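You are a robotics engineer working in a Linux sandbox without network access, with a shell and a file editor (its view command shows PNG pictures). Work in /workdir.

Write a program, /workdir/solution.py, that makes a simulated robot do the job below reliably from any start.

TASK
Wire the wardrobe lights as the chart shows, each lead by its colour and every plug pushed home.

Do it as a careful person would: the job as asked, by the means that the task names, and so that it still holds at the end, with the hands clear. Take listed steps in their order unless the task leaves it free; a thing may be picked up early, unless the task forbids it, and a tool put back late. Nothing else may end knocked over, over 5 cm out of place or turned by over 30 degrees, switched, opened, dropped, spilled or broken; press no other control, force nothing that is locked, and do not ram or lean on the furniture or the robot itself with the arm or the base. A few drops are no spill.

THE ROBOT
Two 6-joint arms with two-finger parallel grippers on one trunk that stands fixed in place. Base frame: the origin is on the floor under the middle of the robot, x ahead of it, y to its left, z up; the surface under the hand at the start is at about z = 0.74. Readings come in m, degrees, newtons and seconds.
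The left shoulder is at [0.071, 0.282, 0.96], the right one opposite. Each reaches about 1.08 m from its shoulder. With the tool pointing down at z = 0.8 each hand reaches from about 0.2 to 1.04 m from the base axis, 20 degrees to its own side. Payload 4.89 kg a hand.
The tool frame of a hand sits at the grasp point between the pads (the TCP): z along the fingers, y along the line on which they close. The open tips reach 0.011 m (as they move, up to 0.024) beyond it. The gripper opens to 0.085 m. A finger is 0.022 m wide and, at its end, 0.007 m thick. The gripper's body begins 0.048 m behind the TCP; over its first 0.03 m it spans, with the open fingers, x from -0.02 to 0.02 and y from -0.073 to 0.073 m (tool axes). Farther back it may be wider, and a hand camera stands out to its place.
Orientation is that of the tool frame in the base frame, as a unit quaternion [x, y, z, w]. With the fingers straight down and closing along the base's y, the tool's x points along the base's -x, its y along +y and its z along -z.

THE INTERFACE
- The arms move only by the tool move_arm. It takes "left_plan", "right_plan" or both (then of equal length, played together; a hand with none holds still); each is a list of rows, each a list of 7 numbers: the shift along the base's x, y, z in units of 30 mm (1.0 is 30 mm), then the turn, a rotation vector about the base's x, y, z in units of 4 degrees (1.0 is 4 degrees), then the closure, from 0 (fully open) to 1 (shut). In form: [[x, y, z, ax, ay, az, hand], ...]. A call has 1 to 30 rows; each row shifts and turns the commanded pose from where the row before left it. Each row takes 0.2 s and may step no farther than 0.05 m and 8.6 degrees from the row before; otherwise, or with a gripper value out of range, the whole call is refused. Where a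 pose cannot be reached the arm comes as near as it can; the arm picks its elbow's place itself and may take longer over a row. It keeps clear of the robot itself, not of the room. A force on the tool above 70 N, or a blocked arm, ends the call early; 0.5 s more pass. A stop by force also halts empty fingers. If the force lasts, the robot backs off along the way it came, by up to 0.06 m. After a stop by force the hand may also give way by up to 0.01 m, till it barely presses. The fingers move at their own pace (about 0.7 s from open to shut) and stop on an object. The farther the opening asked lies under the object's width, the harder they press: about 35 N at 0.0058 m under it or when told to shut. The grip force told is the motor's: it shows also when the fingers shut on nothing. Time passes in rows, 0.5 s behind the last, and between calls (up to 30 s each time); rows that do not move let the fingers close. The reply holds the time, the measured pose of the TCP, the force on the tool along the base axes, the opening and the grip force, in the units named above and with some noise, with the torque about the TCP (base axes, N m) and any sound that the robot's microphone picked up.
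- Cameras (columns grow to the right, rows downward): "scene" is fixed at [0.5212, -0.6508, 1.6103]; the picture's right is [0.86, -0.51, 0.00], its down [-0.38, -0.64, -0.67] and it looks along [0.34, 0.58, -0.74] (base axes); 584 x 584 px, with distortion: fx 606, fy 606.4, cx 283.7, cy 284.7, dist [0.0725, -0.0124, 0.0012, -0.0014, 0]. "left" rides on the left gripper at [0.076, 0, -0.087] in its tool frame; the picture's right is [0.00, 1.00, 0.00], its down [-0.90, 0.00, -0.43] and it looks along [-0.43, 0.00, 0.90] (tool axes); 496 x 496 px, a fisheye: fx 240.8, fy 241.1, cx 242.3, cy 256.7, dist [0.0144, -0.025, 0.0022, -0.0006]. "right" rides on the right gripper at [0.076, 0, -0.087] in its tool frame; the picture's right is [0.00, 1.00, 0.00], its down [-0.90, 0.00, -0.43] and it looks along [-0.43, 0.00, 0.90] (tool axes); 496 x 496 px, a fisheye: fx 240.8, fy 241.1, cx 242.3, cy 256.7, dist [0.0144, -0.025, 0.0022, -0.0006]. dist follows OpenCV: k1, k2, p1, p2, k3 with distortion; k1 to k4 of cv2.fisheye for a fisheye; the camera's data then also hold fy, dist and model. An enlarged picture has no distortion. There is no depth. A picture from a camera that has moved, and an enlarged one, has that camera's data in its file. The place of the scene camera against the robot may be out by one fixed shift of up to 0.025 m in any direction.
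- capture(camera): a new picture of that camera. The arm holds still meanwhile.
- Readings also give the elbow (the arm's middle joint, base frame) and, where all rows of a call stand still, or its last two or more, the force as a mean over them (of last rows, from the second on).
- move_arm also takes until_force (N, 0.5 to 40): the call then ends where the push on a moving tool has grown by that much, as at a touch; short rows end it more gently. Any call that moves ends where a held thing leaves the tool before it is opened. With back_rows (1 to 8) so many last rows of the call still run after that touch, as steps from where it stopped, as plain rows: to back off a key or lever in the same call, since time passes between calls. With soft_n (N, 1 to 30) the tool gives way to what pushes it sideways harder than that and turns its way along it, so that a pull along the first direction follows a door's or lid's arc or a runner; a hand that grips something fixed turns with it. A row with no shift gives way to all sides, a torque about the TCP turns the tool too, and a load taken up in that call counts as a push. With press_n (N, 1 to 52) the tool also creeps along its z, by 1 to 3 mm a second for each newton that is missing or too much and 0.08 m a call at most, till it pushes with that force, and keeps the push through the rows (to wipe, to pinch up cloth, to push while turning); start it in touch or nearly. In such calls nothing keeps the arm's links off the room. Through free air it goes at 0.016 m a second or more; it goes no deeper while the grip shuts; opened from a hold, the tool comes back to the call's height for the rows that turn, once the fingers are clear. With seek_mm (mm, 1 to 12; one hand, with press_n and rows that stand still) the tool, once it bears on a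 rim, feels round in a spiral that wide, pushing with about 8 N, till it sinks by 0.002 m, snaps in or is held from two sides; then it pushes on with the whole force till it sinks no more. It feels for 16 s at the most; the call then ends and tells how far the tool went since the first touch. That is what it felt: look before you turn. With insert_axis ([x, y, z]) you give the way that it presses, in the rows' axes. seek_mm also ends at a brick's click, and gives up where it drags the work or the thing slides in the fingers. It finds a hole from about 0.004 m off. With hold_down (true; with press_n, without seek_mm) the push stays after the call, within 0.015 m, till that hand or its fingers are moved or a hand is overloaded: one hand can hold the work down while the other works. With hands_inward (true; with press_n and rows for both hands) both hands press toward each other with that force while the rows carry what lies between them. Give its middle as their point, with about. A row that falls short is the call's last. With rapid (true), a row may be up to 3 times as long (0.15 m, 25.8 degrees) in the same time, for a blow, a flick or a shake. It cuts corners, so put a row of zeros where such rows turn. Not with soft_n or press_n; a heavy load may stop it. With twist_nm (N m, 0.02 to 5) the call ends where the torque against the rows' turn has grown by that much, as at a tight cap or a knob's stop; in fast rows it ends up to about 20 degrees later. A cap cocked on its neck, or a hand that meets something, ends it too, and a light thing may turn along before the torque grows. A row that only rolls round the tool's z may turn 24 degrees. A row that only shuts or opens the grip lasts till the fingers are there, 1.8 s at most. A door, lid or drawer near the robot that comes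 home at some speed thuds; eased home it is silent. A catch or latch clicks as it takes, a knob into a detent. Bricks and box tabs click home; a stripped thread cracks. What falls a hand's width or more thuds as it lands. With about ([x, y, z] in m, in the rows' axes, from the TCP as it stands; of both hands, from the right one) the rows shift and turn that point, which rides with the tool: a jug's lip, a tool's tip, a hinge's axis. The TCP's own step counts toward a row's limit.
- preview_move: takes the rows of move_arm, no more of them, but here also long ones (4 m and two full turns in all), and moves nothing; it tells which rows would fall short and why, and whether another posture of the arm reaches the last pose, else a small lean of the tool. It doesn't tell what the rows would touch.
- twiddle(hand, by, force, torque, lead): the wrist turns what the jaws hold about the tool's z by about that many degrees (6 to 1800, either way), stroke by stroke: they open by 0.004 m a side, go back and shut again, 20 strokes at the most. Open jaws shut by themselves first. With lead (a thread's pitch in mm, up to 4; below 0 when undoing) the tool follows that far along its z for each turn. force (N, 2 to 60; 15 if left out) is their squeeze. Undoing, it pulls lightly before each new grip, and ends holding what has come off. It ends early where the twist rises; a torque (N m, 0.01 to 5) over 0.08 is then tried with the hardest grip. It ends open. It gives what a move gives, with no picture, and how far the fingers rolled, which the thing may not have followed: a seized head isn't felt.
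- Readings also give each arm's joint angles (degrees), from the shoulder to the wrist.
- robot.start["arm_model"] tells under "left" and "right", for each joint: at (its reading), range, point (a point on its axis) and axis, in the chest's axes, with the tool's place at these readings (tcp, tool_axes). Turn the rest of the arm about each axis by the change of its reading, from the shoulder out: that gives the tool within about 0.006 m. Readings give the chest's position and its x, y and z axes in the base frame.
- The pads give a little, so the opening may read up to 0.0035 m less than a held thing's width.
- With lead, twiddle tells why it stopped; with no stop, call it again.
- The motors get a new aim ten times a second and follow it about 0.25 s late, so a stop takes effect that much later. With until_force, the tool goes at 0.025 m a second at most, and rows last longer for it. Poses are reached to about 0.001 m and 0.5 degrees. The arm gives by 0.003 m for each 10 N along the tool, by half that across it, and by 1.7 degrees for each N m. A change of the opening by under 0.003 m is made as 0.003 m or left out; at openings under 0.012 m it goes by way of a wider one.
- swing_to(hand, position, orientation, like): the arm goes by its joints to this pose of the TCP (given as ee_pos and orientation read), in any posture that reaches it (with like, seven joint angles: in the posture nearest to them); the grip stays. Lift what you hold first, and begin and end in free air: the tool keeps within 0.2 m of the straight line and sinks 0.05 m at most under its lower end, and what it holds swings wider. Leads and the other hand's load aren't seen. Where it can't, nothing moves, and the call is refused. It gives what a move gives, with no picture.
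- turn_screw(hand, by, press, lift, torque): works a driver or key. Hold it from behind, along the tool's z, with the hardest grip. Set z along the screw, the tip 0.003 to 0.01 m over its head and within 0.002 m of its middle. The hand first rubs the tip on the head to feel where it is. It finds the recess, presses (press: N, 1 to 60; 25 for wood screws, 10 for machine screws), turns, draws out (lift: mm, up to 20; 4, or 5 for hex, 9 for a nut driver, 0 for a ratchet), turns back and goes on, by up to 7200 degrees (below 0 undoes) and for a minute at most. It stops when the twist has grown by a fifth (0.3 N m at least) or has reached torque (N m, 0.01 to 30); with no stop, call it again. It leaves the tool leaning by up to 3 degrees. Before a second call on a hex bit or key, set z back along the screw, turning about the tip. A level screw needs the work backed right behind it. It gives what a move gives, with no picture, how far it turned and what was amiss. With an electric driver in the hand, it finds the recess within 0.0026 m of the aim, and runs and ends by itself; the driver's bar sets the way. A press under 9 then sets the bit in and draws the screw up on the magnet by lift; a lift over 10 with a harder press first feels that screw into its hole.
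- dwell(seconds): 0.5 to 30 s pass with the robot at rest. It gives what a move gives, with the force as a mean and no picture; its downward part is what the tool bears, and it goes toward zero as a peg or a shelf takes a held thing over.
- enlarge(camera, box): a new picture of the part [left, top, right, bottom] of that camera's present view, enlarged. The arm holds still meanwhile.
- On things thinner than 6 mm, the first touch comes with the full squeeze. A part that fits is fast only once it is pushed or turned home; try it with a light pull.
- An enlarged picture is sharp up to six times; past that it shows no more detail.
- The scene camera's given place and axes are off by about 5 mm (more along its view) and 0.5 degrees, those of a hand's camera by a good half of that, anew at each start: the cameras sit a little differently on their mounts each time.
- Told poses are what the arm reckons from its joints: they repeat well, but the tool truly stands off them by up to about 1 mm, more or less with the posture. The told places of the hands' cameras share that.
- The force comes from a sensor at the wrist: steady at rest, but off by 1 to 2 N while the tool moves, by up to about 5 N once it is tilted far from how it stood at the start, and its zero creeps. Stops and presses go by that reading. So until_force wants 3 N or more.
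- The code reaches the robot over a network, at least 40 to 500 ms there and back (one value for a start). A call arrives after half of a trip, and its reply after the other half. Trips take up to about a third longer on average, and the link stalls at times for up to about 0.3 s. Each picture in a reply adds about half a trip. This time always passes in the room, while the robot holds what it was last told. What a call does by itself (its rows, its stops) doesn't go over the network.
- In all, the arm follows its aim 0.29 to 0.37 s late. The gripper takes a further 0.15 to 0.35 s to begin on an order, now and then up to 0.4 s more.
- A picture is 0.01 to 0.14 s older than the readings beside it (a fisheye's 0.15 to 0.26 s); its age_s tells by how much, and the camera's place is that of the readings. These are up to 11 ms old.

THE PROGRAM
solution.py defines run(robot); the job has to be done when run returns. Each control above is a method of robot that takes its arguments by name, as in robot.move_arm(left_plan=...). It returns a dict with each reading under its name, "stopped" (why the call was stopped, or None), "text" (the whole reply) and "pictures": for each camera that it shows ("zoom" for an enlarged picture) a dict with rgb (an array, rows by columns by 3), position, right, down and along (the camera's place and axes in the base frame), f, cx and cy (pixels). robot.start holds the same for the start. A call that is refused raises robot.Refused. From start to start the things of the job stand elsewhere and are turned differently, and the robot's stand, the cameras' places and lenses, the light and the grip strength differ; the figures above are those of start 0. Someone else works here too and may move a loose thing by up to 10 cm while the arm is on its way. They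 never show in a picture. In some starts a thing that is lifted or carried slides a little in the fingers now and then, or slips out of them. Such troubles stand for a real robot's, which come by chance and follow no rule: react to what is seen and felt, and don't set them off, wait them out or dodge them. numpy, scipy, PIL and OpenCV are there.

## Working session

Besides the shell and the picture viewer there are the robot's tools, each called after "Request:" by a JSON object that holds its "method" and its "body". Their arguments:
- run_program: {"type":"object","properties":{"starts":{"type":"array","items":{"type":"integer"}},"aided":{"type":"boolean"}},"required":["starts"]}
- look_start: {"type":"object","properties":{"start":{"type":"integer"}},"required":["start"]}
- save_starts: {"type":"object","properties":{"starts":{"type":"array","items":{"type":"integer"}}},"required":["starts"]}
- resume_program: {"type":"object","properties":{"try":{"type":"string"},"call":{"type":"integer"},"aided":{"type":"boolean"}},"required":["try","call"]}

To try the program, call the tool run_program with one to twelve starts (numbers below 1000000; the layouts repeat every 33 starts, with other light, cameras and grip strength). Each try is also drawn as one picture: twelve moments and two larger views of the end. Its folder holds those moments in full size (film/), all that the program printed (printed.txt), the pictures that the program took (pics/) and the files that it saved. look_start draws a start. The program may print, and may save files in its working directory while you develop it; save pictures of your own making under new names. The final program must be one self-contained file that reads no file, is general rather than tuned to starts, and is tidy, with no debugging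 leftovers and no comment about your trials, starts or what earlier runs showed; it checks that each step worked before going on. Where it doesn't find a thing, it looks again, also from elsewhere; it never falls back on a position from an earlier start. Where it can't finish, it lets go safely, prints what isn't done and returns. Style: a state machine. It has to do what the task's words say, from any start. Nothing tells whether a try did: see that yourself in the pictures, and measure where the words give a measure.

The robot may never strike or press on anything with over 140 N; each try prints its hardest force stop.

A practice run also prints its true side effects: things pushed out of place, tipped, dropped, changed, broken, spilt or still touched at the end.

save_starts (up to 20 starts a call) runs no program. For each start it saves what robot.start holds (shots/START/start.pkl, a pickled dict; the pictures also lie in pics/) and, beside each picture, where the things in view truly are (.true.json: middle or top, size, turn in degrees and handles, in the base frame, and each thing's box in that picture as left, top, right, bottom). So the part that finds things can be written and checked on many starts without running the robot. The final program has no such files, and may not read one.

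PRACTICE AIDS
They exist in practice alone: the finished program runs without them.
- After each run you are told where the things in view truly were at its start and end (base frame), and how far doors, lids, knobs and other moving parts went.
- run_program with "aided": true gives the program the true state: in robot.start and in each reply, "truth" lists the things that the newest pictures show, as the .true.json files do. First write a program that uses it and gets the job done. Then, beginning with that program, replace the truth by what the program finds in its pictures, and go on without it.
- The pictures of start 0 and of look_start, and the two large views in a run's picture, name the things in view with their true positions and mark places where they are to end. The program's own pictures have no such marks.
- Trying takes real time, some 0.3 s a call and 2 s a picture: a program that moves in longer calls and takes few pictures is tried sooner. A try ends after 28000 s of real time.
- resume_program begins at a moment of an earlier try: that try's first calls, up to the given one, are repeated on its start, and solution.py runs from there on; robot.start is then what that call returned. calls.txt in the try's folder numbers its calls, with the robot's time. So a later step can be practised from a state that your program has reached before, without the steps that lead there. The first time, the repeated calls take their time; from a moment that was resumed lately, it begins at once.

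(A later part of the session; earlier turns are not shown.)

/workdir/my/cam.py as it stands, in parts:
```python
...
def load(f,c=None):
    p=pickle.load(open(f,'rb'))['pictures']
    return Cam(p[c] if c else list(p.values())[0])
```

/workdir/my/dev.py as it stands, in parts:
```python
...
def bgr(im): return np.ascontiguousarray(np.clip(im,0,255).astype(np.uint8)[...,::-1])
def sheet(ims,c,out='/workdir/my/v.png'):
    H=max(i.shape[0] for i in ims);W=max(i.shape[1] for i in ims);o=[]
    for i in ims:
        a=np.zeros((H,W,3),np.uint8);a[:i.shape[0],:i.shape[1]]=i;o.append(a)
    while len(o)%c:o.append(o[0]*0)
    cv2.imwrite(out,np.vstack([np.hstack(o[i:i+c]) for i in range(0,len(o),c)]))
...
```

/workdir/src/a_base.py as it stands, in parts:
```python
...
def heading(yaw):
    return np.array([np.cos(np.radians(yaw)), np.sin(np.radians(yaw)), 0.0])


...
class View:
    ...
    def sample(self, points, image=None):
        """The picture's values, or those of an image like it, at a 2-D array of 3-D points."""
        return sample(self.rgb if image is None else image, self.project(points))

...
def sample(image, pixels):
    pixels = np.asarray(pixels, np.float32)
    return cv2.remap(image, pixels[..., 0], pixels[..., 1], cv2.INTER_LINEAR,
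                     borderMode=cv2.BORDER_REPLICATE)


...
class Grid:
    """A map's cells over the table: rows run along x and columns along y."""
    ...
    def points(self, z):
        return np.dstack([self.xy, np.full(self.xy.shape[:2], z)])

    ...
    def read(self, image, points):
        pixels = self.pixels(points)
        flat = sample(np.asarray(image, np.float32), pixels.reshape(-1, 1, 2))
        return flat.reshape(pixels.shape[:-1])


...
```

```bash
cd /workdir; cat src/c_plugs.py; cat src/d_arm.py
```

```text
# ---------------------------------------------------------------- plugs and cords
# A plug's pose is (x, y, z, yaw, pitch, roll); its barrel points along its own x.

def rod(start, end, start_radius, end_radius):
    angles = np.radians(np.arange(0, 360, 30))
    ring = np.stack([np.zeros(12), np.cos(angles), np.sin(angles)], 1)
    return np.concatenate([ring * start_radius + [start, 0, 0], ring * end_radius + [end, 0, 0]])


def block(start, end, half, radius):
    bulges = np.array([bulge for bulge in product((0.0, 0.5, 1.0), repeat=3) if max(bulge) == 1])
    bulges *= radius / np.linalg.norm(bulges, axis=1, keepdims=True)
    corner = np.array([(end - start) / 2, half, half]) - radius + bulges
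    return np.concatenate([corner * signs for signs in product((1, -1), repeat=3)]) + [(start + end) / 2, 0, 0]


PLUG_SOLIDS = (
    block(BODY_REAR, BODY_FRONT, PLUG_HALF, BODY_ROUNDING),
    rod(BODY_REAR, PLUG_TAIL, 0.0043, 0.0029),
    rod(PLUG_TAIL, PLUG_TAIL - 0.012, 0.003, 0.004),
)


def place_plug(pose, points):
    return np.asarray(points) @ turn("ZYX", pose[3:] * [1, -1, 1]).T + pose[:3]


def plug_outline(view, pose):
    """Points on the outline of a plug's body and sleeve, with their outward normals in the picture."""
    hulls = []
    for solid in PLUG_SOLIDS:
        pixels = view.project(place_plug(pose, solid))
        order = cv2.convexHull(np.float32(pixels), returnPoints=False)[:, 0]
        edges = np.roll(pixels[order], -1, 0) - pixels[order]
        lengths = np.linalg.norm(edges, axis=1) + 1e-9
        hulls.append((solid[order], pixels[order], edges, lengths, edges[:, ::-1] * [1, -1] / lengths[:, None]))
    step = 0.0015 * view.scale(pose[:3])
    points, normals = [], []
    for index, (corners, pixels, edges, lengths, outward) in enumerate(hulls[:2]):
        ends = np.cumsum(lengths)
        along = np.arange(0, ends[-1], step)
        edge = np.searchsorted(ends, along, side="right")
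        part = (1 - (ends[edge] - along) / lengths[edge])[:, None]
        spots, free = pixels[edge] + part * edges[edge], np.ones(len(edge), bool)
        for _, others, _, _, others_outward in hulls[:index] + hulls[index + 1:]:
            free &= ((spots[:, None] - others) * others_outward).sum(-1).max(1) > 0.6 * step
        points.append((corners[edge] + part * (np.roll(corners, -1, 0) - corners)[edge])[free])
        normals.append(outward[edge][free])
    return np.concatenate(points), np.concatenate(normals)


class Sighting:
    """One view's evidence of one lead: where its colour shows, and what the view cannot see."""

    def __init__(self, view, table, colour, board, covers, near):
        self.view, self.board, self.covers = view, board, covers
        self.image = colour_likeness(view.rgb, table, colour, 0.05 * view.scale(near))
        self.table = np.float32(table_likeness(blur(view.rgb, 1.0), table))

    def open_at(self, points, margin=0.003):
        """Which points the view shows, hidden neither by the gripper nor by the things on the board."""
        eye, local = self.board.to_board(self.view.eye), self.board.to_board(points)
        return self.view.sees(points, margin) & ~shaded(eye, local, self.covers, margin - 0.001)

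    def thickness(self, points):
        """Half the width of the coloured patch that shows at each point."""
        fine = cv2.resize(self.image, None, fx=2, fy=2, interpolation=cv2.INTER_LINEAR)
        depth = cv2.distanceTransform(np.uint8(fine > 0.5), cv2.DIST_L2, 5) / 2
        return sample(depth, 2 * self.view.project(points) + 0.5) / self.view.scale(points)

    def on_table(self, points):
        """Which of a map's points the view shows within the outline of the table top."""
        seen = self.open_at(points)
        green = cv2.morphologyEx(np.uint8(seen & (self.view.sample(points, self.table) > 0.5)),
                                 cv2.MORPH_OPEN, disc(7))
        top = np.zeros_like(green)
        if green.any():
            cv2.fillConvexPoly(top, cv2.convexHull(cv2.findNonZero(green)), 1)
        return seen & (top > 0)

    def match_plug(self, point):
        """The pose of a lying plug near the point that matches best, and how well it does."""
        view, best = self.view, (0.0, None)
        shifts = 0.002 * np.array([(x, y, 0) for x in range(-4, 5) for y in range(-4, 5)])
        offsets = (view.project(point + shifts) - view.project(point))[:, None]
        gap = max(0.002 * view.scale(point), 1.2)
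        for yaw in range(-180, 180, 10):
            pose = np.array([*point, yaw, 0.0, 0.0])
            points, normals = plug_outline(view, pose)
            pixels = view.project(place_plug(pose, points)) + offsets
            edge = sample(self.image, pixels - gap * normals) - sample(self.image, pixels + gap * normals)
            arc = [(-0.024 - 0.016 * np.cos(a), 0.016 * np.sin(a), -0.002) for a in np.linspace(-0.7, 0.7, 9)]
            cord = sample(self.image, view.project(place_plug(pose, arc)) + offsets).max(1)
            score = 0.8 * edge.mean(1) + 0.2 * cord
            if score.max() > best[0]:
                best = (score.max(), np.array([*(point + shifts[score.argmax()]), yaw, 0.0, 0.0]))
        return best

    def plugs(self, low, high):
        """The poses of the plugs that lie in this part of the table, the best match first."""
        grid = Grid(low, high, 0.002)
        points = grid.points(self.board.origin[2] + PLUG_HALF)
        thickness = blur(self.thickness(points) * self.on_table(points), 1.0)
        peaks = (thickness == cv2.dilate(thickness, disc(6))) & (thickness > 0.0036) & (thickness < 0.016)
        spots = points[peaks][np.argsort(-thickness[peaks])]
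        found = []
        for score, pose in sorted(map(self.match_plug, spots[:8]), key=lambda match: -match[0]):
            if score > 0.4 and all(np.linalg.norm(pose[:3] - other[:3]) > 0.014 for other in found):
                found.append(pose)
        return found

    def cord(self, low, high, seed):
        """Points of the cord in this part of the table: place, way along it from the seed, and yaw.

        The yaw runs along the cord towards the seed.
        """
        grid = Grid(low, high, 0.002)
        points = grid.points(self.board.origin[2] + CORD_RADIUS)
        colour = self.view.sample(points, self.image) * self.on_table(points)
        joined = cv2.dilate(np.uint8(colour > 0.3), disc(4)) > 0
        apart = np.linalg.norm(points[..., :2] - seed[:2], axis=-1)
        way = np.where(joined & (apart <= apart[joined].min(initial=1.0) + 0.004), apart, np.inf)
        start = way.min()
        for count in range(1, int(1.2 * CORD_LENGTH / grid.cell)):
            kernel = disc(1) if count % 2 else np.ones((3, 3), np.uint8)
            grown = (cv2.dilate(np.uint8(way < np.inf), kernel) > 0) & joined & (way == np.inf)
            way[grown] = start + count * grid.cell
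        along_x, along_y = np.gradient(blur(colour, 1.0))
        xx, xy, yy = (blur(a * b, 4.0) for a, b in ((along_x, along_x), (along_x, along_y), (along_y, along_y)))
        straight = np.hypot(xx - yy, 2 * xy) > 0.7 * (xx + yy)
        middle = (colour > 0.3) & (blur(colour, 1.0) > 0.85 * cv2.dilate(blur(colour, 1.0), disc(2)))
        thin = cv2.dilate(np.float32(self.thickness(points)), disc(5)) < 0.0042
        chosen = middle & straight & thin & (way < np.inf)
        yaws = np.degrees(0.5 * np.arctan2(2 * xy, xx - yy))[chosen] + 90
        steps = 0.008 * np.array([heading(yaw) for yaw in yaws]).reshape(-1, 3)
        points, capped = points[chosen], np.minimum(way, 1.0)
        if len(points):
            yaws += 180 * (grid.read(capped, points + steps) > grid.read(capped, points - steps))
        return points, way[chosen], wrap(yaws)


def fit_plug(sightings, pose, spread):
    """Fit a plug's pose to its outline in the sightings; also gives the share of it that was found."""
    by_view = {sighting.view: sighting for sighting in sightings}

    def outline(view, trial):
        points, normals = plug_outline(view, trial)
        seen = by_view[view].open_at(place_plug(trial, points), 0.0015)
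        return points[seen], normals[seen]

    shots = [(sighting.view, blur(sighting.image, 0.8)) for sighting in sightings]
    scale = max(sighting.view.scale(pose[:3]) for sighting in sightings)
    reaches = [max(int(reach * scale), 3) for reach in (0.006, 0.003, 0.0015, 0.001)]
    return fit_outline(shots, outline, place_plug, pose, spread, reaches, 0.2)


# ---------------------------------------------------------------- the arms

STILL = (np.zeros(3), np.zeros(3))


class Arm:
    """One arm with its gripper and its camera."""

    def __init__(self, robot, hand):
        self.robot, self.hand, self.side = robot, hand, SIDE[hand]
        self.shoulder = np.add(robot.start["arm_model"][hand]["point"][0], robot.start["chest position"])
        self.mount_error, self.table = np.zeros(3), None
        self.closure, self.yaw = 0.0, 0.0
        self.note(robot.start)

    def note(self, reply):
        """Keep this arm's readings from a reply."""
        self.tcp = np.array(reply[f"{self.hand}_ee_pos"])
        self.axes = Rotation.from_quat(reply[f"{self.hand}_orientation"]).as_matrix()
        self.yaw = self.wrist_yaw(self.tcp, bearing(self.axes[:, 1]) - 90)
        self.lean = np.degrees(np.arctan2(-self.axes[2, 0], -self.axes[2, 2]))
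        self.opening = reply[f"{self.hand}_grip_width"]
        self.force = np.array(reply[f"{self.hand}_wrist_force"])
        self.stopped = reply["stopped"]
        self.heard = " ".join(line for line in reply["text"].splitlines() if line.startswith("heard"))

    def wrist_yaw(self, tcp, yaw):
        """The yaw, give or take full turns, that lies within the wrist's range at this place."""
        middle = bearing(tcp - self.shoulder)
        return middle + wrap(yaw - middle)

    def reaches(self, tcp, yaw, lean):
        fingers = attitude(yaw, lean)[:, 2]
        wrist = tcp - WRIST_BACK * fingers - self.shoulder
        pointing = np.array([fingers @ heading(bearing(wrist)), fingers[2]])
        link = WRIST_LINK * pointing[::-1] * [-1, 1] / np.linalg.norm(pointing)
        out = np.sqrt(max(wrist[:2] @ wrist[:2] - WRIST_ASIDE ** 2, 0.0))
        stretch = np.hypot(out - link[0], wrist[2] - link[1])
        return 0.25 < stretch < ARM_LENGTH - 0.012 and abs(wrap(yaw - bearing(wrist))) < 155

    def play(self, steps, **options):
        """Run (shift, turn) steps as rows, in as many calls as they take; True unless stopped."""
        rows = [[*map(float, np.divide(shift, 0.03)), *map(float, np.divide(spin, 4.0)), self.closure]
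                for shift, spin in steps]
        for first in range(0, len(rows), 30):
            self.note(self.robot.move_arm(**{f"{self.hand}_plan": rows[first:first + 30]}, **options))
            if self.stopped:
                return False
        return True

    def go(self, *targets, yaw=None, lean=None, step=0.04, **options):
        """Go straight from target to target, turning evenly on the way; True on arrival."""
        yaw = self.yaw if yaw is None else self.wrist_yaw(targets[-1], yaw)
        lean = self.lean if lean is None else lean
        corners = np.array([self.tcp, *targets])
        lengths = np.linalg.norm(np.diff(corners, axis=0), axis=1) + 1e-6
        sweep = np.hypot(yaw - self.yaw, lean - self.lean)
        steps, axes, done = [], self.axes, 0.0
        for shift, length in zip(np.diff(corners, axis=0), lengths):
            count = int(max(length / step, sweep * length / lengths.sum() / 7)) + 1
            for _ in range(count):
                done += length / count / lengths.sum()
                aim = attitude(self.yaw + done * (yaw - self.yaw), self.lean + done * (lean - self.lean))
                spin = Rotation.from_matrix(aim @ axes.T).as_rotvec(degrees=True)
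                spin *= min(1.0, 8.5 / (np.linalg.norm(spin) + 1e-9))
                steps.append((shift / count, spin))
                axes = Rotation.from_rotvec(spin, degrees=True).as_matrix() @ axes
        return self.play(steps + [STILL] * 2, **options) and np.linalg.norm(self.tcp - targets[-1]) < 0.004

    def travel(self, target, yaw, lean):
        """Go to a pose by a way that leads over everything on the board."""
        if self.tcp[2] < TRAVEL_Z - 0.005:
            self.go(raised(self.tcp, TRAVEL_Z))
        over = raised(target, TRAVEL_Z)
        return self.go(over, yaw=yaw, lean=lean) and (over[2] == target[2] or self.go(target, step=0.02))

    def nudge(self, shift):
        """Shift the commanded pose, whatever load the tool is under."""
        count = int(np.linalg.norm(shift) / 0.0021) + 1
        return self.play([(np.asarray(shift) / count, np.zeros(3))] * count + [STILL] * 2)

    def set_opening(self, opening):
        closure = float(np.clip(1 - opening / FULL_OPENING, 0, 1))
        if closure != self.closure:
            self.closure = closure
            self.play([STILL])

    def look(self, box=None):
        """The hand camera's whole picture, or a box of it enlarged."""
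        if box is None:
            picture = self.robot.capture(camera=self.hand)["pictures"][self.hand]
        else:
            picture = self.robot.enlarge(camera=self.hand, box=[int(edge) for edge in box])["pictures"]["zoom"]
        return View(picture, self.tcp, self.axes, self.opening, self.mount_error)

    def look_at(self, point, radius):
        """An enlarged picture of what lies within the radius of a point."""
        lens = self.robot.start["pictures"][self.hand]
        ray = CAMERA_AXES @ ((point - self.tcp) @ self.axes - CAMERA_PLACE)
        aside, size = np.hypot(*ray[:2]) + 1e-9, np.array(lens["rgb"].shape[1::-1])
        middle = [lens["cx"], lens["cy"]] + lens["f"] * np.arctan2(aside, ray[2]) * ray[:2] / aside
        half = int(np.clip(lens["f"] * radius / np.linalg.norm(ray), 45, 125))
        middle = np.clip(middle, half, size - half).round()
        return self.look([*(middle - half), *(middle + half)])


def raised(point, z):
    return np.array([point[0], point[1], max(point[2], z)])
```

```bash
cd /workdir; cat src/e_job.py
```

```text
# ---------------------------------------------------------------- the job

GRASP_OPENING = 0.026
CARRY_HEIGHT = 0.08
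STANDOFF = 0.012
GUARD_FORCE = 8.0
ARM_STIFFNESS = 2800.0
TRIES_PER_SOCKET = 9

# How far each part of a plug's pose may lie from what is expected.
LYING = (0.004, 0.004, 0.0, 8.0, 0.0, 0.0)
ROLLED = (0.004, 0.004, 0.0, 8.0, 0.0, 12.0)
PROPPED = (0.004, 0.004, 0.003, 8.0, 3.0, 12.0)
HELD = (0.0, 0.002, 0.004, 0.0, 0.0, 0.0)
AT_SOCKET = (0.004, 0.001, 0.0, 1.0, 0.0, 5.0)


class State(Enum):
    SURVEY = auto()
    CALIBRATE = auto()
    READ_CHART = auto()
    CHOOSE = auto()
    SEARCH = auto()
    INSPECT = auto()
    FETCH = auto()
    GRASP = auto()
    CARRY = auto()
    INSERT = auto()
    PUT_DOWN = auto()
    CONFIRM = auto()
    RESEAT = auto()
    REVIEW = auto()
    FINISH = auto()
    DONE = auto()


class Wiring:
    """The state machine: each state is a method that returns the next state."""

    def __init__(self, robot):
        self.arms = {hand: Arm(robot, hand) for hand in HANDS}
        self.arm = self.arms["left"]
        self.board = self.chart = None
        self.order = []
        self.seated, self.reviewed = set(), set()
        self.tries = [0] * len(SOCKET_Y)
        self.socket = self.colour = None
        self.spotted, self.awkward = [], None
        self.plug = self.sighting = None
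        self.held_at = self.held_lean = None

    def run(self):
        state = State.SURVEY
        while state is not State.DONE:
            state = getattr(self, state.name.lower())()

    # ------------------------------------------------------------ helpers

    def use(self, hand):
        """Work with this hand, with the other one out of its way."""
        for arm in self.arms.values():
            if arm.hand != hand:
                self.park(arm)
        self.arm = self.arms[hand]

    @staticmethod
    def park(arm):
        place = np.array([0.45, 0.5 * arm.side, 1.05])
        if np.linalg.norm(arm.tcp - place) > 0.02:
            arm.travel(place, 0, 20)

    def seated_boxes(self):
        return [((-0.045, SOCKET_Y[k] - 0.009, SOCKET_Z - 0.009), (0.0, SOCKET_Y[k] + 0.009, SOCKET_Z + 0.009))
                for k in self.seated]

    def sight(self, view, near):
        return Sighting(view, self.arm.table, self.colour, self.board, self.board.boxes + self.seated_boxes(), near)

    def is_free(self, tcp, yaw, lean, opening):
        """Whether the hand reaches this pose and touches neither the board, a seated plug nor the chart."""
        if not self.arm.reaches(tcp, yaw, lean):
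            return False
        points = self.board.to_board(gripper_points(opening) @ attitude(yaw, lean).T + tcp)
        return box_distance(points, self.board.boxes + self.seated_boxes() + [CHART_ROOM]).min() > 0.002

    def pinch_pose(self, point, yaw, depth, leans):
        """The TCP and lean at which the pads reach this depth below the point, or None."""
        for lean in leans:
            slope = np.radians(lean)
            along = FINGER_TIP - (depth - PAD_HALF * abs(np.sin(slope))) / np.cos(slope)
            tcp = point - along * attitude(yaw, lean)[:, 2]
            if self.is_free(tcp, yaw, lean, GRASP_OPENING) and self.arm.reaches(tcp + CARRY_HEIGHT * UP, yaw, lean):
                return tcp, lean
        return None

    def grasp_pose(self, plug):
        leans = [np.clip(lean + plug[4], -10, 35) for lean in (18, 24, 12, 30, 6)]
        return self.pinch_pose(place_plug(plug, (-0.003, 0, 0)), plug[3], 0.005, leans)

    def look_down_on(self, point, radius):
        """Bring the camera as nearly above the point as the arm and the chart allow, and look."""
        for back, lean in product(np.arange(0.0, 0.4, 0.02), (0, 12, 24)):
            yaw = np.clip(bearing(point - self.arm.shoulder), -30, 30)
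            tcp = point + 0.21 * UP - back * heading(yaw) - attitude(yaw, lean) @ CAMERA_PLACE
            if np.degrees(np.arctan2(back, 0.21)) < lean + 22 and self.is_free(tcp, yaw, lean, GRASP_OPENING):
                self.arm.travel(tcp, yaw, lean)
                return self.sight(self.arm.look_at(point, radius), point)
        return None

    def sockets_of(self, colour):
        return [k for k, wanted in enumerate(self.chart) if wanted == colour]

    def hand_for(self, colour):
        return "left" if SOCKET_Y[self.sockets_of(colour)].mean() > 0 else "right"

    def mate(self):
        """The socket that holds the other end of the lead at hand, or None."""
        return next((k for k in self.sockets_of(self.colour) if k in self.seated), None)

    def let_go(self):
        self.arm.set_opening(GRASP_OPENING)
        self.arm.go(raised(self.arm.tcp, TRAVEL_Z), step=0.02)

    # ------------------------------------------------------------ getting to know the scene

    def survey(self):
        """Find the board, and take the leads in the order in which they lie from the robot."""
        for ahead, aside in ((0.70, 0.27), (0.62, 0.22), (0.76, 0.33)):
            views = []
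            for arm in self.arms.values():
                arm.travel(np.array([ahead, aside * arm.side, 1.02]), 0, 25)
                views.append(arm.look())
                points = Grid((0.6, -0.45), (1.1, 0.45), 0.005).points(TABLE_Z)
                arm.table = table_colour(views[-1].sample(points)[views[-1].sees(points)])
            score, board = find_board(views, [arm.table for arm in self.arms.values()])
            if score > 0.15:
                self.board = board
                self.order = sorted(COLOURS, key=lambda colour: self.nearest_plug(views, colour))
                return State.CALIBRATE
        print("The board is not to be seen.")
        return State.FINISH

    def nearest_plug(self, views, colour):
        distances = [np.inf]
        for arm, view in zip(self.arms.values(), views):
            sighting = Sighting(view, arm.table, colour, self.board, self.board.boxes, self.board.origin)
            distances += [plug[0] for plug in sighting.plugs(*self.table_part(arm.side))]
        return min(distances)

    def table_part(self, side):
        """The corners of the table's half on this side."""
        corners = self.board.origin + np.array([[-0.30, -0.12 * side, 0.0], [0.35, 0.75 * side, 0.0]])
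        return corners.min(0), corners.max(0)

    def calibrate(self):
        """Measure where each camera sits on its hand, then fit the board to its sockets."""
        for back in (0.0, 0.02, -0.02):
            views = []
            for arm in self.arms.values():
                self.use(arm.hand)
                arm.mount_error = np.zeros(3)
                for aside in (0.0, 0.06, -0.06):
                    arm.travel(self.board.to_base([-0.16 + back, aside, 0.11]), 0, 5)
                    error, share = find_mount_error(arm.look([142, 220, 342, 420]), arm.table)
                    if share > 0.75:
                        arm.mount_error = error
                        break
                for aside in (0.05, 0.17):
                    arm.travel(self.board.to_base([-0.06 - back, aside * arm.side, 0.13]), 0, 25)
                    views.append(arm.look([117, 131, 367, 381]))
            board = refine_board(self.board, views)
            if board is not None and all(arm.mount_error.any() for arm in self.arms.values()):
                self.board = board
                return State.READ_CHART
        print("The sockets could not be located.")
        return State.FINISH

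    def read_chart(self):
        for ahead, aside in ((0.0, 0.08), (-0.06, 0.0), (0.04, 0.12), (-0.12, 0.08)):
            self.arm.travel(self.board.to_base([ahead, aside, 0.27]), 0, 55)
            self.chart = read_chart(self.arm.look([122, 110, 362, 350]))
            if self.chart is not None:
                self.arm.go(self.arm.tcp - 0.08 * self.board.ahead, lean=20)
                return State.CHOOSE
        print("The chart could not be read.")
        return State.FINISH

    # ------------------------------------------------------------ getting hold of a plug

    def choose(self):
        """Take the next empty socket: of a lead's two, first the one farther from its hand."""
        for colour in self.order:
            hand = self.hand_for(colour)
            for socket in sorted(self.sockets_of(colour), key=lambda k: SIDE[hand] * SOCKET_Y[k]):
                if socket not in self.seated and self.tries[socket] < TRIES_PER_SOCKET:
                    self.socket, self.colour = socket, colour
                    self.tries[socket] += 1
                    self.reviewed.clear()
                    self.use(hand)
                    self.arm.set_opening(GRASP_OPENING)
                    return State.SEARCH
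        return State.REVIEW

    def search(self):
        """Look over the hand's side of the table for loose plugs of the lead."""
        arm, self.awkward = self.arm, None
        for ahead, aside, lean in ((-0.08, 0.30, 22), (0.08, 0.42, 15), (-0.12, 0.10, 8), (-0.12, 0.30, 8)):
            arm.travel(self.board.to_base([ahead, aside * arm.side, 0.28]), 0, lean)
            self.sighting = self.sight(arm.look(), self.board.to_base([ahead, aside * arm.side, 0.0]))
            plugs = self.sighting.plugs(*self.table_part(arm.side))[:2]
            if plugs:
                self.spotted = sorted(plugs, key=lambda plug: (self.grasp_pose(plug) is None, arm.side * plug[1]))
                return State.INSPECT
        return State.FETCH

    def inspect(self):
        """Look at the spotted plugs from close by, until there is one that the hand can take."""
        while self.spotted:
            point = self.spotted.pop(0)[:3]
            sighting = self.look_down_on(point, 0.09)
            plugs = sighting.plugs(point - 0.12, point + 0.12) if sighting else []
            if not plugs:
                continue
            nearest = min(plugs, key=lambda plug: np.linalg.norm(plug[:3] - point))
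            plug, share = fit_plug([sighting], nearest, ROLLED)
            if share > 0.45 and self.grasp_pose(plug) is not None and self.tries[self.socket] % 3:
                self.plug, self.sighting = plug, sighting
                return State.GRASP
            if share > 0.45 and self.awkward is None:
                self.awkward, self.sighting = plug, sighting
        return State.CHOOSE if self.awkward is None and self.tries[self.socket] % 3 else State.FETCH

    def fetch(self):
        """Draw a plug that can't be seen or taken into the open by its cord."""
        arm, mate = self.arm, self.mate()
        anchor = None if mate is None else self.board.socket(mate) + 1.6 * PLUG_TAIL * self.board.ahead
        if self.awkward is not None:
            seed, wanted = self.awkward[:3], 0.055
        elif anchor is not None:
            seed, wanted = anchor, CORD_LENGTH - 0.05
        else:
            seed, wanted = self.board.to_base([0.3, 0.3 * arm.side, 0.0]), 0.0
        grip = self.cord_grip(self.sighting, seed, wanted)
        if grip is None:
            return State.CHOOSE
        point, way, towards, yaw, tcp, lean = grip
        if not arm.travel(tcp + 0.035 * UP, yaw, lean):
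            return State.CHOOSE
        points, _, _ = self.sight(arm.look_at(point, 0.05), point).cord(point - 0.05, point + 0.05, point)
        offset = min(points - point, key=np.linalg.norm, default=UP)
        if np.linalg.norm(offset) > 0.012 or not self.is_free(tcp + offset, yaw, lean, GRASP_OPENING):
            return State.CHOOSE
        arm.go(tcp + offset + 0.02 * UP)
        self.lower(tcp + offset)
        arm.set_opening(0.0)
        places = self.board.to_base([(-0.10, aside * arm.side, 0.0) for aside in np.arange(0.34, 0.0, -0.02)])
        if anchor is not None:
            slack = 0.85 * (CORD_LENGTH - way if self.awkward is not None else way)
            places = [place for place in places if np.linalg.norm((place - anchor)[:2]) < slack] or places[-1:]
        place = max(places, key=lambda place: min(np.linalg.norm((place - point)[:2]), 0.08))
        swing = wrap(25 * arm.side - towards) if self.awkward is not None else 0.0
        height = arm.tcp[2] + 0.04
        if arm.go(raised(arm.tcp, height), until_force=GUARD_FORCE):
            arm.go(*self.way_round(raised(place, height), True), yaw=np.clip(arm.yaw + swing, -120, 120),
                   until_force=GUARD_FORCE)
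        arm.go(arm.tcp - 0.035 * UP, until_force=GUARD_FORCE)
        self.let_go()
        return State.CHOOSE

    def cord_grip(self, sighting, seed, wanted):
        """Of the places where the hand can pinch the cord, the one nearest the wanted way from the seed."""
        points, ways, yaws = sighting.cord(*self.table_part(self.arm.side), seed)
        for k in np.argsort(np.abs(ways - wanted))[::3]:
            yaw = min(yaws[k], wrap(yaws[k] + 180), key=abs)
            pose = self.pinch_pose(points[k], yaw, CORD_RADIUS - 0.0005, (8, 20, 30))
            if pose is not None:
                return points[k], ways[k], yaws[k], yaw, *pose
        return None

    def grasp(self):
        """Look again from just above the plug, then take it."""
        arm = self.arm
        tcp, lean = self.grasp_pose(self.plug)
        if not arm.travel(tcp + 0.04 * UP, self.plug[3], lean):
            return State.CHOOSE
        close = self.sight(arm.look_at(self.plug[:3], 0.04), self.plug[:3])
        plug = self.settle([self.sighting, close], self.plug)
        if self.grasp_pose(plug) is None or fit_plug([close], plug, np.multiply(PROPPED, 0.2))[1] < 0.4:
            return State.CHOOSE
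        if self.take(plug):
            return State.CARRY
        self.let_go()
        return State.CHOOSE

    def settle(self, sightings, guess):
        """The plug's pose from two views; it lies on the table unless they clearly tell otherwise."""
        plug, _ = fit_plug(sightings, guess, PROPPED)
        roll = np.radians(plug[5] % 90)
        lying = self.board.origin[2] + PLUG_HALF * (np.cos(roll) + np.sin(roll))
        if plug[2] > lying + 0.002 or (plug[2] > lying and abs(plug[4]) > 7):
            return plug
        plug[2], plug[4] = lying, 0.0
        return fit_plug(sightings, plug, LYING)[0]

    def take(self, plug):
        """Lower the fingers round the plug and shut them; True if they hold it."""
        arm = self.arm
        tcp, lean = self.grasp_pose(plug)
        arm.go(tcp + 0.02 * UP, yaw=plug[3], lean=lean)
        if not self.lower(tcp):
            return False
        arm.set_opening(0.0)
        self.held_at = (plug[:3] - arm.tcp) @ arm.axes * [1, 0, 1]
        self.held_lean = arm.lean - plug[4]
        return self.holds_plug()

    def lower(self, tcp):
        """Lower the hand gently; True if it got there, or so nearly that it may rest on a cord."""
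        self.arm.go(tcp, step=0.004, until_force=GUARD_FORCE)
        if self.arm.stopped:
            self.arm.nudge(0.001 * UP)
        return np.linalg.norm(self.arm.tcp - tcp) < 0.005

    def holds_plug(self):
        return 2 * PLUG_HALF - 0.0035 < self.arm.opening < 2 * PLUG_HALF + 0.0015

    # ------------------------------------------------------------ plugging in

    def way_round(self, target, trailing):
        """The corners of a level way to a target in front of the board, round the board's end."""
        ahead, aside, height = self.board.to_board(self.arm.tcp)
        corners = []
        if ahead > -0.04 and trailing and 0.2 < abs(aside) < 0.31:
            aside = np.copysign(0.31, aside)
            corners.append((ahead, aside, height))
        if ahead > -0.07:
            corners.append((-0.09, aside, height))
        return [*map(self.board.to_base, corners), target]

    def tcp_for_tip(self, tip):
        """Where the TCP is when the held plug lies level with its tip at this point."""
        return tip - PLUG_TIP * self.board.ahead - attitude(self.board.yaw, self.held_lean) @ self.held_at

    def carry(self):
        """Bring the plug before its socket, giving up where the cord holds it back."""
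        arm = self.arm
        before = self.tcp_for_tip(self.board.socket(self.socket) - STANDOFF * self.board.ahead)
        height = arm.tcp[2] + CARRY_HEIGHT
        above = raised(before - 0.015 * self.board.ahead, height)
        arrived = (arm.go(raised(arm.tcp, height), until_force=GUARD_FORCE)
                   and arm.go(*self.way_round(above, self.mate() is None), yaw=self.board.yaw,
                              lean=self.held_lean, until_force=GUARD_FORCE)
                   and arm.go(before, until_force=GUARD_FORCE))
        return State.INSERT if arrived and self.holds_plug() else State.PUT_DOWN

    def insert(self):
        """Aim the plug by eye and push it home; where it meets the rim, aim anew and try again."""
        arm, board = self.arm, self.board
        socket = board.socket(self.socket)
        sighting = self.sight(arm.look_at(socket - STANDOFF * board.ahead, 0.035), socket)
        mouth = find_socket(sighting.view, board, socket, 0.004)
        mouth = socket if mouth is None else mouth
        centre = arm.tcp + arm.axes @ self.held_at
        plug, share = fit_plug([sighting], np.array([*centre, board.yaw, 0.0, 0.0]), HELD)
        if share < 0.3 or np.linalg.norm(plug[:3] - centre) > 0.007:
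            return State.PUT_DOWN
        ray = (plug[:3] - sighting.view.eye) / np.linalg.norm(plug[:3] - sighting.view.eye)
        self.held_at = (plug[:3] - 0.5 * ((plug[:3] - centre) @ ray) * ray - arm.tcp) @ arm.axes
        for attempt, (aside, up) in enumerate(((0, 0), (0, 0), (0, 1), (0, -1), (1, 0), (-1, 0))):
            aim = mouth + 0.0025 * (aside * board.left + up * UP)
            arm.go(self.tcp_for_tip(aim - 0.004 * board.ahead), yaw=board.yaw, lean=self.held_lean, step=0.004)
            home, touch = self.push()
            if home:
                self.let_go()
                return State.CONFIRM
            if attempt == 0 and touch is not None:
                # The picture gave only the plug's line of sight; the touch tells where on it the plug is.
                short = self.tcp_for_tip(aim) @ board.ahead - touch
                self.held_at = self.held_at + np.clip(short, -0.005, 0.005) / (ray @ board.ahead) * ray @ arm.axes
            arm.go(arm.tcp + ((self.tcp_for_tip(aim) - arm.tcp) @ board.ahead - 0.006) * board.ahead, step=0.004)
            if not self.holds_plug():
                break
        return State.PUT_DOWN

    def push(self):
        """Push ahead in small steps, then ease off; gives whether the plug went home and where it touched."""
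        arm, ahead = self.arm, self.board.ahead
        unloaded, touch = arm.force, None
        for _ in range(25):
            moved = arm.nudge(0.002 * ahead)
            load, depth = (unloaded - arm.force) @ ahead, arm.tcp @ ahead
            touch = depth if touch is None and load > 2.5 else touch
            sunk = 0.0 if touch is None else depth - touch
            home = "snap" in arm.heard or (load > 45 and sunk > 0.007)
            if home or not moved or load > (45 if sunk > 0.0015 else 22):
                break
        arm.nudge(-max(load, 0.0) / ARM_STIFFNESS * ahead)
        return home, touch

    def put_down(self):
        """Lay the plug on the table, to take it afresh."""
        arm = self.arm
        if self.holds_plug():
            ahead, aside, _ = self.board.to_board(arm.tcp)
            if ahead < 0 and abs(aside) < 0.3:
                arm.go(arm.tcp - max(ahead + 0.10, 0.0) * self.board.ahead, until_force=GUARD_FORCE)
            drop = (arm.tcp + arm.axes @ self.held_at - self.board.origin)[2] - PLUG_HALF - 0.002
            arm.go(arm.tcp - drop * UP, until_force=GUARD_FORCE)
        self.let_go()
        return State.CHOOSE

    # ------------------------------------------------------------ checking

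    def confirm(self):
        """Look whether the plug at this socket is home."""
        self.seated.discard(self.socket)
        board = self.board
        home = np.array([*(board.socket(self.socket) - BODY_FRONT * board.ahead), board.yaw, 0.0, 0.0])
        for back in (0.02, 0.07):
            sighting = self.look_down_on(home[:3] - back * board.ahead, back + 0.04)
            self.plug, share = fit_plug([sighting], home, AT_SOCKET)
            if share > 0.5 and (home - self.plug)[:3] @ board.ahead > 0.002:
                return State.RESEAT
            if share > 0.5:
                self.seated.add(self.socket)
                break
        return State.CHOOSE

    def reseat(self):
        """Take a plug that stands out of its socket where it is, and push it home."""
        self.tries[self.socket] += 1
        pose = self.grasp_pose(self.plug)
        if pose is None or self.tries[self.socket] > TRIES_PER_SOCKET:
            return State.CHOOSE
        if self.arm.travel(pose[0] + 0.04 * UP, self.plug[3], pose[1]) and self.take(self.plug):
            self.push()
        self.let_go()
        return State.CONFIRM

    def review(self):
        """Look again at each plug that later work may have pulled at."""
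        due = sorted(self.seated - self.reviewed, key=lambda k: self.hand_for(self.chart[k]) != self.arm.hand)
        if not due:
            return State.FINISH
        self.socket, self.colour = due[0], self.chart[due[0]]
        self.reviewed.add(self.socket)
        self.use(self.hand_for(self.colour))
        return State.CONFIRM

    def finish(self):
        for arm in self.arms.values():
            self.park(arm)
        empty = [k + 1 for k in range(len(SOCKET_Y)) if k not in self.seated]
        print(f"Not done: no plug is home in sockets {empty}, counted from the left." if empty
              else "All eight plugs are home.")
        return State.DONE


def run(robot):
    Wiring(robot).run()
```

```bash
cd /workdir; cat my/devlog.py my/build.sh my/f.sh my/lg.sh my/sv.py my/dev.py; ls runs my
```

```text
# ---- development log (not part of the program)
import pickle as _pk
np.set_printoptions(precision=1,suppress=True,linewidth=200)
_L=open('log.txt','w');_S={'state':'','n':0,'job':None,'clock':0,'truth':None,'calls':0}
def _log(*a): print(*a,file=_L,flush=True)
def _plugs(tr,colour=None):
    if not tr: return []
    th=tr['things'] if isinstance(tr,dict) else tr
    return [t for t in th if 'plug' in t['name'] and (colour is None or t['name'].startswith(colour))]
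class _Rob:
    def __init__(s,r): s.r=r;s.start=r.start;s.Refused=r.Refused
    def __getattr__(s,n):
        f=getattr(s.r,n)
        def g(**k):
            rep=f(**k);_S['calls']+=1;_S['clock']=rep.get('clock',_S['clock'])
            if n in('capture','enlarge'): _S['truth']=rep.get('truth')
            if rep.get('stopped'): _log('    STOP',rep['stopped'][:90],s.r and rep.get(_S['job'].arm.hand+'_wrist_force'))
            h=[l for l in rep['text'].splitlines() if l.startswith('heard') and 'snap' not in l or 'short' in l or 'reach' in l]
            if h: _log('    TEXT',h)
            return rep
        return g
_look=Arm.look
def _logged(self,box=None):
    v=_look(self,box);_S['pose']=(self.tcp,self.axes);_S['n']+=1;j=_S['job']
    d=dict(v.__dict__);d['rgb']=v.rgb.astype(np.uint8);d['hand']=self.hand;d['mount_error']=self.mount_error;d['table']=self.table
    d['truth']=_S['truth'];d['board']=j.board and (j.board.origin,j.board.yaw);d['colour']=j.colour;d['socket']=j.socket;d['seated']=set(j.seated)
    d['held']=(j.held_at,j.held_lean)
    _pk.dump(d,open(f"v{_S['n']:03d}_{_S['state']}.pkl",'wb'));v.n=_S['n'];_log('    view',v.n)
    if _S['state']=='insert' and _S['truth']:
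        c=self.tcp+self.axes@j.held_at;T=_plugs(_S['truth'],j.colour)
        if T:
            t=min(T,key=lambda t:np.linalg.norm(t['centre']-c));_log('    INHAND true-est',(t['centre']-c)*1000,t['yaw']+90,t['tilt'])
    return v
Arm.look=_logged
def _wrapstate(name):
    f=getattr(Wiring,name)
    def g(self):
        _S['state']=name;_S['job']=self
        if name!='choose': _log(f"{name} {self.colour} s{self.socket} try{self.tries[self.socket] if self.socket is not None else ''} t={_S['clock']:.0f} call={_S['calls']}")
        r=f(self)
        if name=='calibrate': _log('    board',self.board.origin*1000,round(self.board.yaw,2),[a.mount_error*1000 for a in self.arms.values()],self.order)
        if name=='search': _log('    spotted',[np.r_[self.board.to_board(p[:3])[:2]*1000,p[3]] for p in self.spotted])
        if name in('grasp','carry'): _log('    w',self.arm.opening,'at',self.board.to_board(self.arm.tcp)*1000,round(self.arm.yaw),round(self.arm.lean),self.arm.force)
        return r
    setattr(Wiring,name,g)
for _s in State:
    if _s is not State.DONE: _wrapstate(_s.name.lower())
_fit=fit_plug
def fit_plug(ss,pose,spread):
    p,sh=_fit(ss,pose,spread);j=_S['job'];T=_plugs(_S['truth'],j.colour);e=''
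    if T:
        t=min(T,key=lambda t:np.linalg.norm(t['centre']-p[:3]));e=f"err {(p[:3]-t['centre'])*1000} {wrap(p[3]-t['yaw']-90):.0f} tilt {t['tilt']}"
    _log('    fit',len(ss),j.board.to_board(p[:3])*1000,p[3:],round(sh,2),e);return p,sh
_fs=find_socket
def find_socket(view,board,expected,reach):
    m=_fs(view,board,expected,reach)
    if _S['state']=='insert': _log('    mouth',None if m is None else (m-expected)*1000)
    return m
_push=Wiring.push;_nudge=Arm.nudge
def _n2(self,shift):
    r=_nudge(self,shift);j=_S['job']
    if _S.get('trace') is not None:
        tip=j.board.to_board(self.tcp+self.axes@j.held_at)[0]+PLUG_TIP
        _S['trace'].append(f"{tip*1000:.1f}:{(_S['f0']-self.force)[0]:.0f}"+('!' if self.heard else ''))
    return r
Arm.nudge=_n2
def _p2(self,*a):
    T=_plugs(_S['truth'],self.colour) if _S['state']=='insert' else []
    if T:
        c=_S['pose'][0]+_S['pose'][1]@self.held_at;t=min(T,key=lambda t:np.linalg.norm(t['centre']-c));_log('    AFTER true-est',(t['centre']-c)*1000)
    _S['trace']=[];_S['f0']=self.arm.force;r=_push(self,*a);_log('    push',r[0],' '.join(_S['trace']),self.arm.force-_S['f0']);_S['trace']=None;return r
Wiring.push=_p2
_run=run
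def run(robot): _run(_Rob(robot))

import time as _t
_run2=run
def run(robot):
    t=_t.time();_run2(robot);_log('real',round(_t.time()-t),'clock',_S['clock'])
#!/bin/bash
cd /workdir
if [ "$1" = final ]; then cat src/[a-e]_*.py > solution.py; else cat src/[a-e]_*.py my/devlog.py > solution.py; fi
python3 -c "import ast;ast.parse(open('/workdir/solution.py').read())" && (python3 -m pyflakes solution.py 2>/dev/null; wc -l solution.py)
f () 
{ 
    grep -vE "^    (fit|INHAND|AFTER|mouth)" runs/$1/log.txt | awk '/^    view/{printf " v%s",$2;next}/^(inspect|grasp|carry|insert|confirm|fetch|put_down|reseat)/{printf " | %s",$1;next}/^    /{printf " %s",$0;next}{printf "\n%s",$0}' | sed 's/stopped in row//g; s/(left hand): the force on the tool changed by as much as was asked; the [a-z ]*/F/g; s/(right hand): the force on the tool changed by as much as was asked; the [a-z ]*/F/g; s/array(//g; s/  */ /g' | cut -c1-${2:-420}
}
#!/bin/bash
# lg.sh run pattern : log from the first line matching the pattern
awk -v p="$2" 'f||$0~p{f=1;print}' /workdir/runs/$1/log.txt | awk '/^    view/{printf " v%s",$2;next}{printf "\n%s",$0}' | sed 's/stopped in row//; s/the force on the tool changed by as much as was asked.*; the[a-z ]*/F/; s/  */ /g' | cut -c1-${4:-170} | head -${3:-70}
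# sv.py cols scale run:n,n,n ... -> montage of logged views
exec(open('/workdir/my/dev.py').read())
ims=[];sc=float(sys.argv[2])
for a in sys.argv[3:]:
    r,ns=a.split(':')
    for n in ns.split(','):
        f=glob.glob(f'/workdir/runs/{r}/v{int(n):03d}_*')[0];v=lv(f)
        im=cv2.resize(bgr(255*(v.rgb/255)**0.8),None,fx=sc,fy=sc,interpolation=cv2.INTER_AREA)
        cv2.putText(im,r[4:]+' '+f.split('/')[-1][1:-4],(3,14),0,0.45,(0,255,255),1);ims.append(im)
sheet(ims,int(sys.argv[1]),'/workdir/my/v2.png')
import pickle,glob,time,sys,os,json
import numpy as np
np.set_printoptions(precision=2,suppress=True,linewidth=170)
exec(''.join(open(f).read() for f in sorted(glob.glob('/workdir/src/[a-e]_*.py'))))
def lv(f):
    d=pickle.load(open(f,'rb'));v=View.__new__(View);v.__dict__.update(d);v.rgb=v.rgb.astype(np.float32);return v
def setm(v,m):
    v.eye=v.eye+v.axes@(m-v.mount_error);v.mount_error=m;return v
def bgr(im): return np.ascontiguousarray(np.clip(im,0,255).astype(np.uint8)[...,::-1])
def sheet(ims,c,out='/workdir/my/v.png'):
    H=max(i.shape[0] for i in ims);W=max(i.shape[1] for i in ims);o=[]
    for i in ims:
        a=np.zeros((H,W,3),np.uint8);a[:i.shape[0],:i.shape[1]]=i;o.append(a)
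    while len(o)%c:o.append(o[0]*0)
    cv2.imwrite(out,np.vstack([np.hstack(o[i:i+c]) for i in range(0,len(o),c)]))
def sg(v,near=None):
    b=Board(*v.board)
    boxes=[((-0.045, SOCKET_Y[k] - 0.009, SOCKET_Z - 0.009), (0.0, SOCKET_Y[k] + 0.009, SOCKET_Z + 0.009)) for k in v.seated]
    if near is None: near=v.tcp+v.axes[:,2]*0.08
    return Sighting(v,v.table,v.colour,b,b.boxes+boxes,near)
def tplug(v,near=None):
    th=v.truth['things'] if isinstance(v.truth,dict) else v.truth
    T=[t for t in th if 'plug' in t['name'] and t['name'].startswith(v.colour)]
    t=min(T,key=lambda t:np.linalg.norm(v.project(np.array(t['centre']))-248) if near is None else np.linalg.norm(t['centre']-near))
    return np.array([*t['centre'],t['yaw']+90,t['tilt']-90,0.])
def draw(v,poses,half=110,S=2,img=None):
    im=bgr(255*(v.rgb/255)**0.7 if img is None else np.dstack([img]*3)*255);im=cv2.resize(im,None,fx=S,fy=S,interpolation=cv2.INTER_CUBIC)
    for p,c in zip(poses,[(255,0,255),(255,255,255),(0,255,255)]):
        for u in v.project(place_plug(p,plug_outline(v,p)[0])): cv2.circle(im,tuple(((u+.5)*S-.5).round().astype(int)),1,c,-1)
    c=np.clip(v.project(poses[0][:3]),half,496-half).astype(int)*S
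    return im[c[1]-half*S:c[1]+half*S,c[0]-half*S:c[0]+half*S]
my:
build.sh
cam.py
dev.py
devlog.py
f.sh
lg.sh
lib0.py
m.py
mont.py
scene_0.png
scene_18.png
scene_27.png
scene_9.png
stats.py
sv.py
t1.py
t10.py
t11.py
t12.py
t13.py
t2.py
t3.py
t4.py
t5.py
t6.py
t7.py
t8.py
t9.py
v.png
v2.png

runs:
003_start0
004_start0
005_start0
006_start0
007_start1
007_start13
007_start14
007_start16
007_start20
007_start24
007_start6
007_start8
008_start0
009_start16
009_start20
009_start24
009_start3
009_start6
009_start8
```

```bash
cd /workdir; cat my/stats.py; python3 - <<'E'
import cv2,numpy as np
ims=[]
for s in (3,8,16,24,20,6):
    im=cv2.imread(f'runs/009_start{s}/'+[f for f in __import__('os').listdir(f'runs/009_start{s}') if f.endswith('.png')][0])
    print(im.shape)
    ims.append(im[600:1000,120:520])
cv2.imwrite('my/v.png',np.vstack([np.hstack(ims[:3]),np.hstack(ims[3:])]))
E
ls runs/009_start3 | head -20; ls runs/009_start3/film
```

```text
import pickle,json,numpy as np
for s in range(33):
    d=pickle.load(open(f'shots/{s}/start.pkl','rb'))
    th={}
    for c in ['scene','left','right']:
        for t in json.load(open(f'shots/{s}/pics/000_{c}.true.json'))['things']:
            th[(t['name'],tuple(t['centre']))]=t
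    out=[]
    for k,t in sorted(th.items()):
        if 'plug' in t['name']:
            out.append(f"{t['name'][:3]}({t['centre'][0]:.2f},{t['centre'][1]:.2f},{t['centre'][2]*1000%100:.0f},{t['yaw']:.0f},{t['tilt']})")
        elif 'lead' not in t['name']: out.append(str(t))
    p=d['pictures']
    print(s,d['chest position'][2],' '.join(out))
    if s<8: print('   ',d['left_ee_pos'],d['right_ee_pos'],p['left']['f'],p['left']['rgb'].shape,p['left'].get('model'),p['right']['f'],p['scene']['f'],p['scene']['rgb'].shape)
(1000, 1280, 3)
(1000, 1280, 3)
(1000, 1280, 3)
(1000, 1280, 3)
(1000, 1280, 3)
(1000, 1280, 3)
calls.txt
film
film.png
log.txt
pics
printed.txt
solution.py
v001_survey.pkl
v002_survey.pkl
v003_calibrate.pkl
v004_calibrate.pkl
v005_calibrate.pkl
v006_calibrate.pkl
v007_calibrate.pkl
v008_calibrate.pkl
v009_read_chart.pkl
v010_search.pkl
v011_inspect.pkl
v012_grasp.pkl
v013_insert.pkl
00_0s.png
01_31s.png
02_56s.png
03_87s.png
04_111s.png
05_143s.png
06_193s.png
07_249s.png
08_315s.png
09_391s.png
10_489s.png
11_600s.png
```

View /workdir/my/v.png

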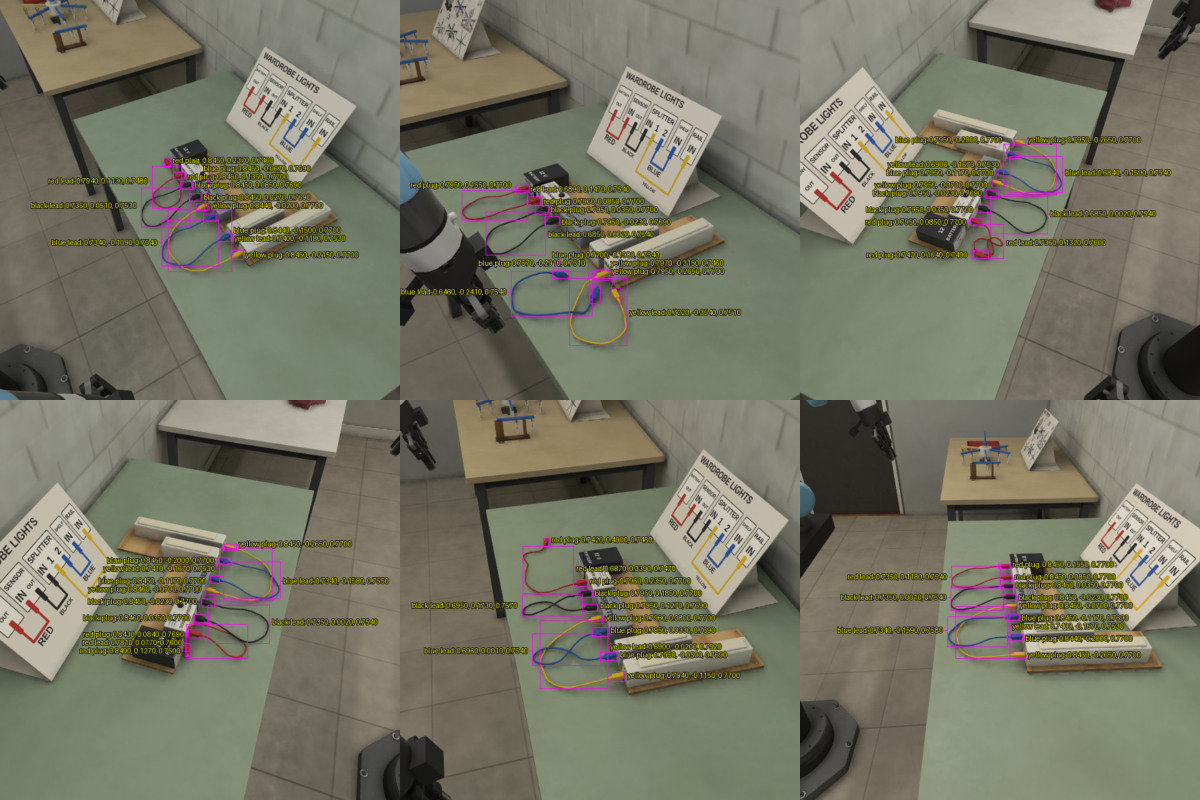

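```bash
cd /workdir; cat > my/t14.py <<'E'
exec(open('/workdir/my/dev.py').read())
import PIL.Image as I
ims=[]
for s in range(33):
    d=pickle.load(open(f'shots/{s}/start.pkl','rb'))
    th={}
    for c in ['scene','left','right']:
        for t in json.load(open(f'shots/{s}/pics/000_{c}.true.json'))['things']:
            th[(t['name'],tuple(t['centre']))]=t
    if s==0: print([k[0] for k in th]); print(list(th.values())[0])
    p=d['pictures']['scene']
    g=Grid((0.45,-0.75),(1.3,0.75),0.004).points(0.745)
    q=(g-p['position'])@np.array([p['right'],p['down'],p['along']]).T
    x=q[...,:2]/q[...,2:];r2=(x**2).sum(-1,keepdims=True);k=p['dist']
    x=x*(1+k[0]*r2+k[1]*r2**2)
    px=x*[p['f'],p['fy']]+[p['cx'],p['cy']]
    im=bgr(sample(np.float32(p['rgb']),px))
    for t in th.values():
        if 'plug' in t['name']:
            c=np.array(t['centre']);h=heading(t['yaw']+90)
            a=((c[:2]-[0.45,-0.75])/0.004)[::-1];b=(((c+0.045*h)[:2]-[0.45,-0.75])/0.004)[::-1]
            col={'red':(0,0,255),'bla':(0,0,0),'yel':(0,255,255),'blu':(255,0,0)}[t['name'][:3]]
            cv2.arrowedLine(im,tuple(a.astype(int)),tuple(b.astype(int)),col,2,tipLength=0.5)
    im=np.ascontiguousarray(im[::-1,::-1]);cv2.putText(im,str(s),(3,14),0,0.5,(0,255,255),1);ims.append(im)
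sheet(ims[:20],4,'my/v.png');sheet(ims[20:],4,'my/v2.png')
E
python3 my/t14.py
```

```text
['red lead', 'red plug', 'red plug', 'black lead', 'black plug', 'black plug', 'yellow lead', 'yellow plug', 'yellow plug', 'blue lead', 'blue plug', 'blue plug']
{'name': 'red lead', 'centre': [0.796, 0.483, 0.743], 'corners': [[0.898, 0.432, 0.746], [0.867, 0.573, 0.746], [0.739, 0.512, 0.742], [0.757, 0.433, 0.742]], 'top_z': 0.746, 'box': [437, 258, 471, 307]}
```

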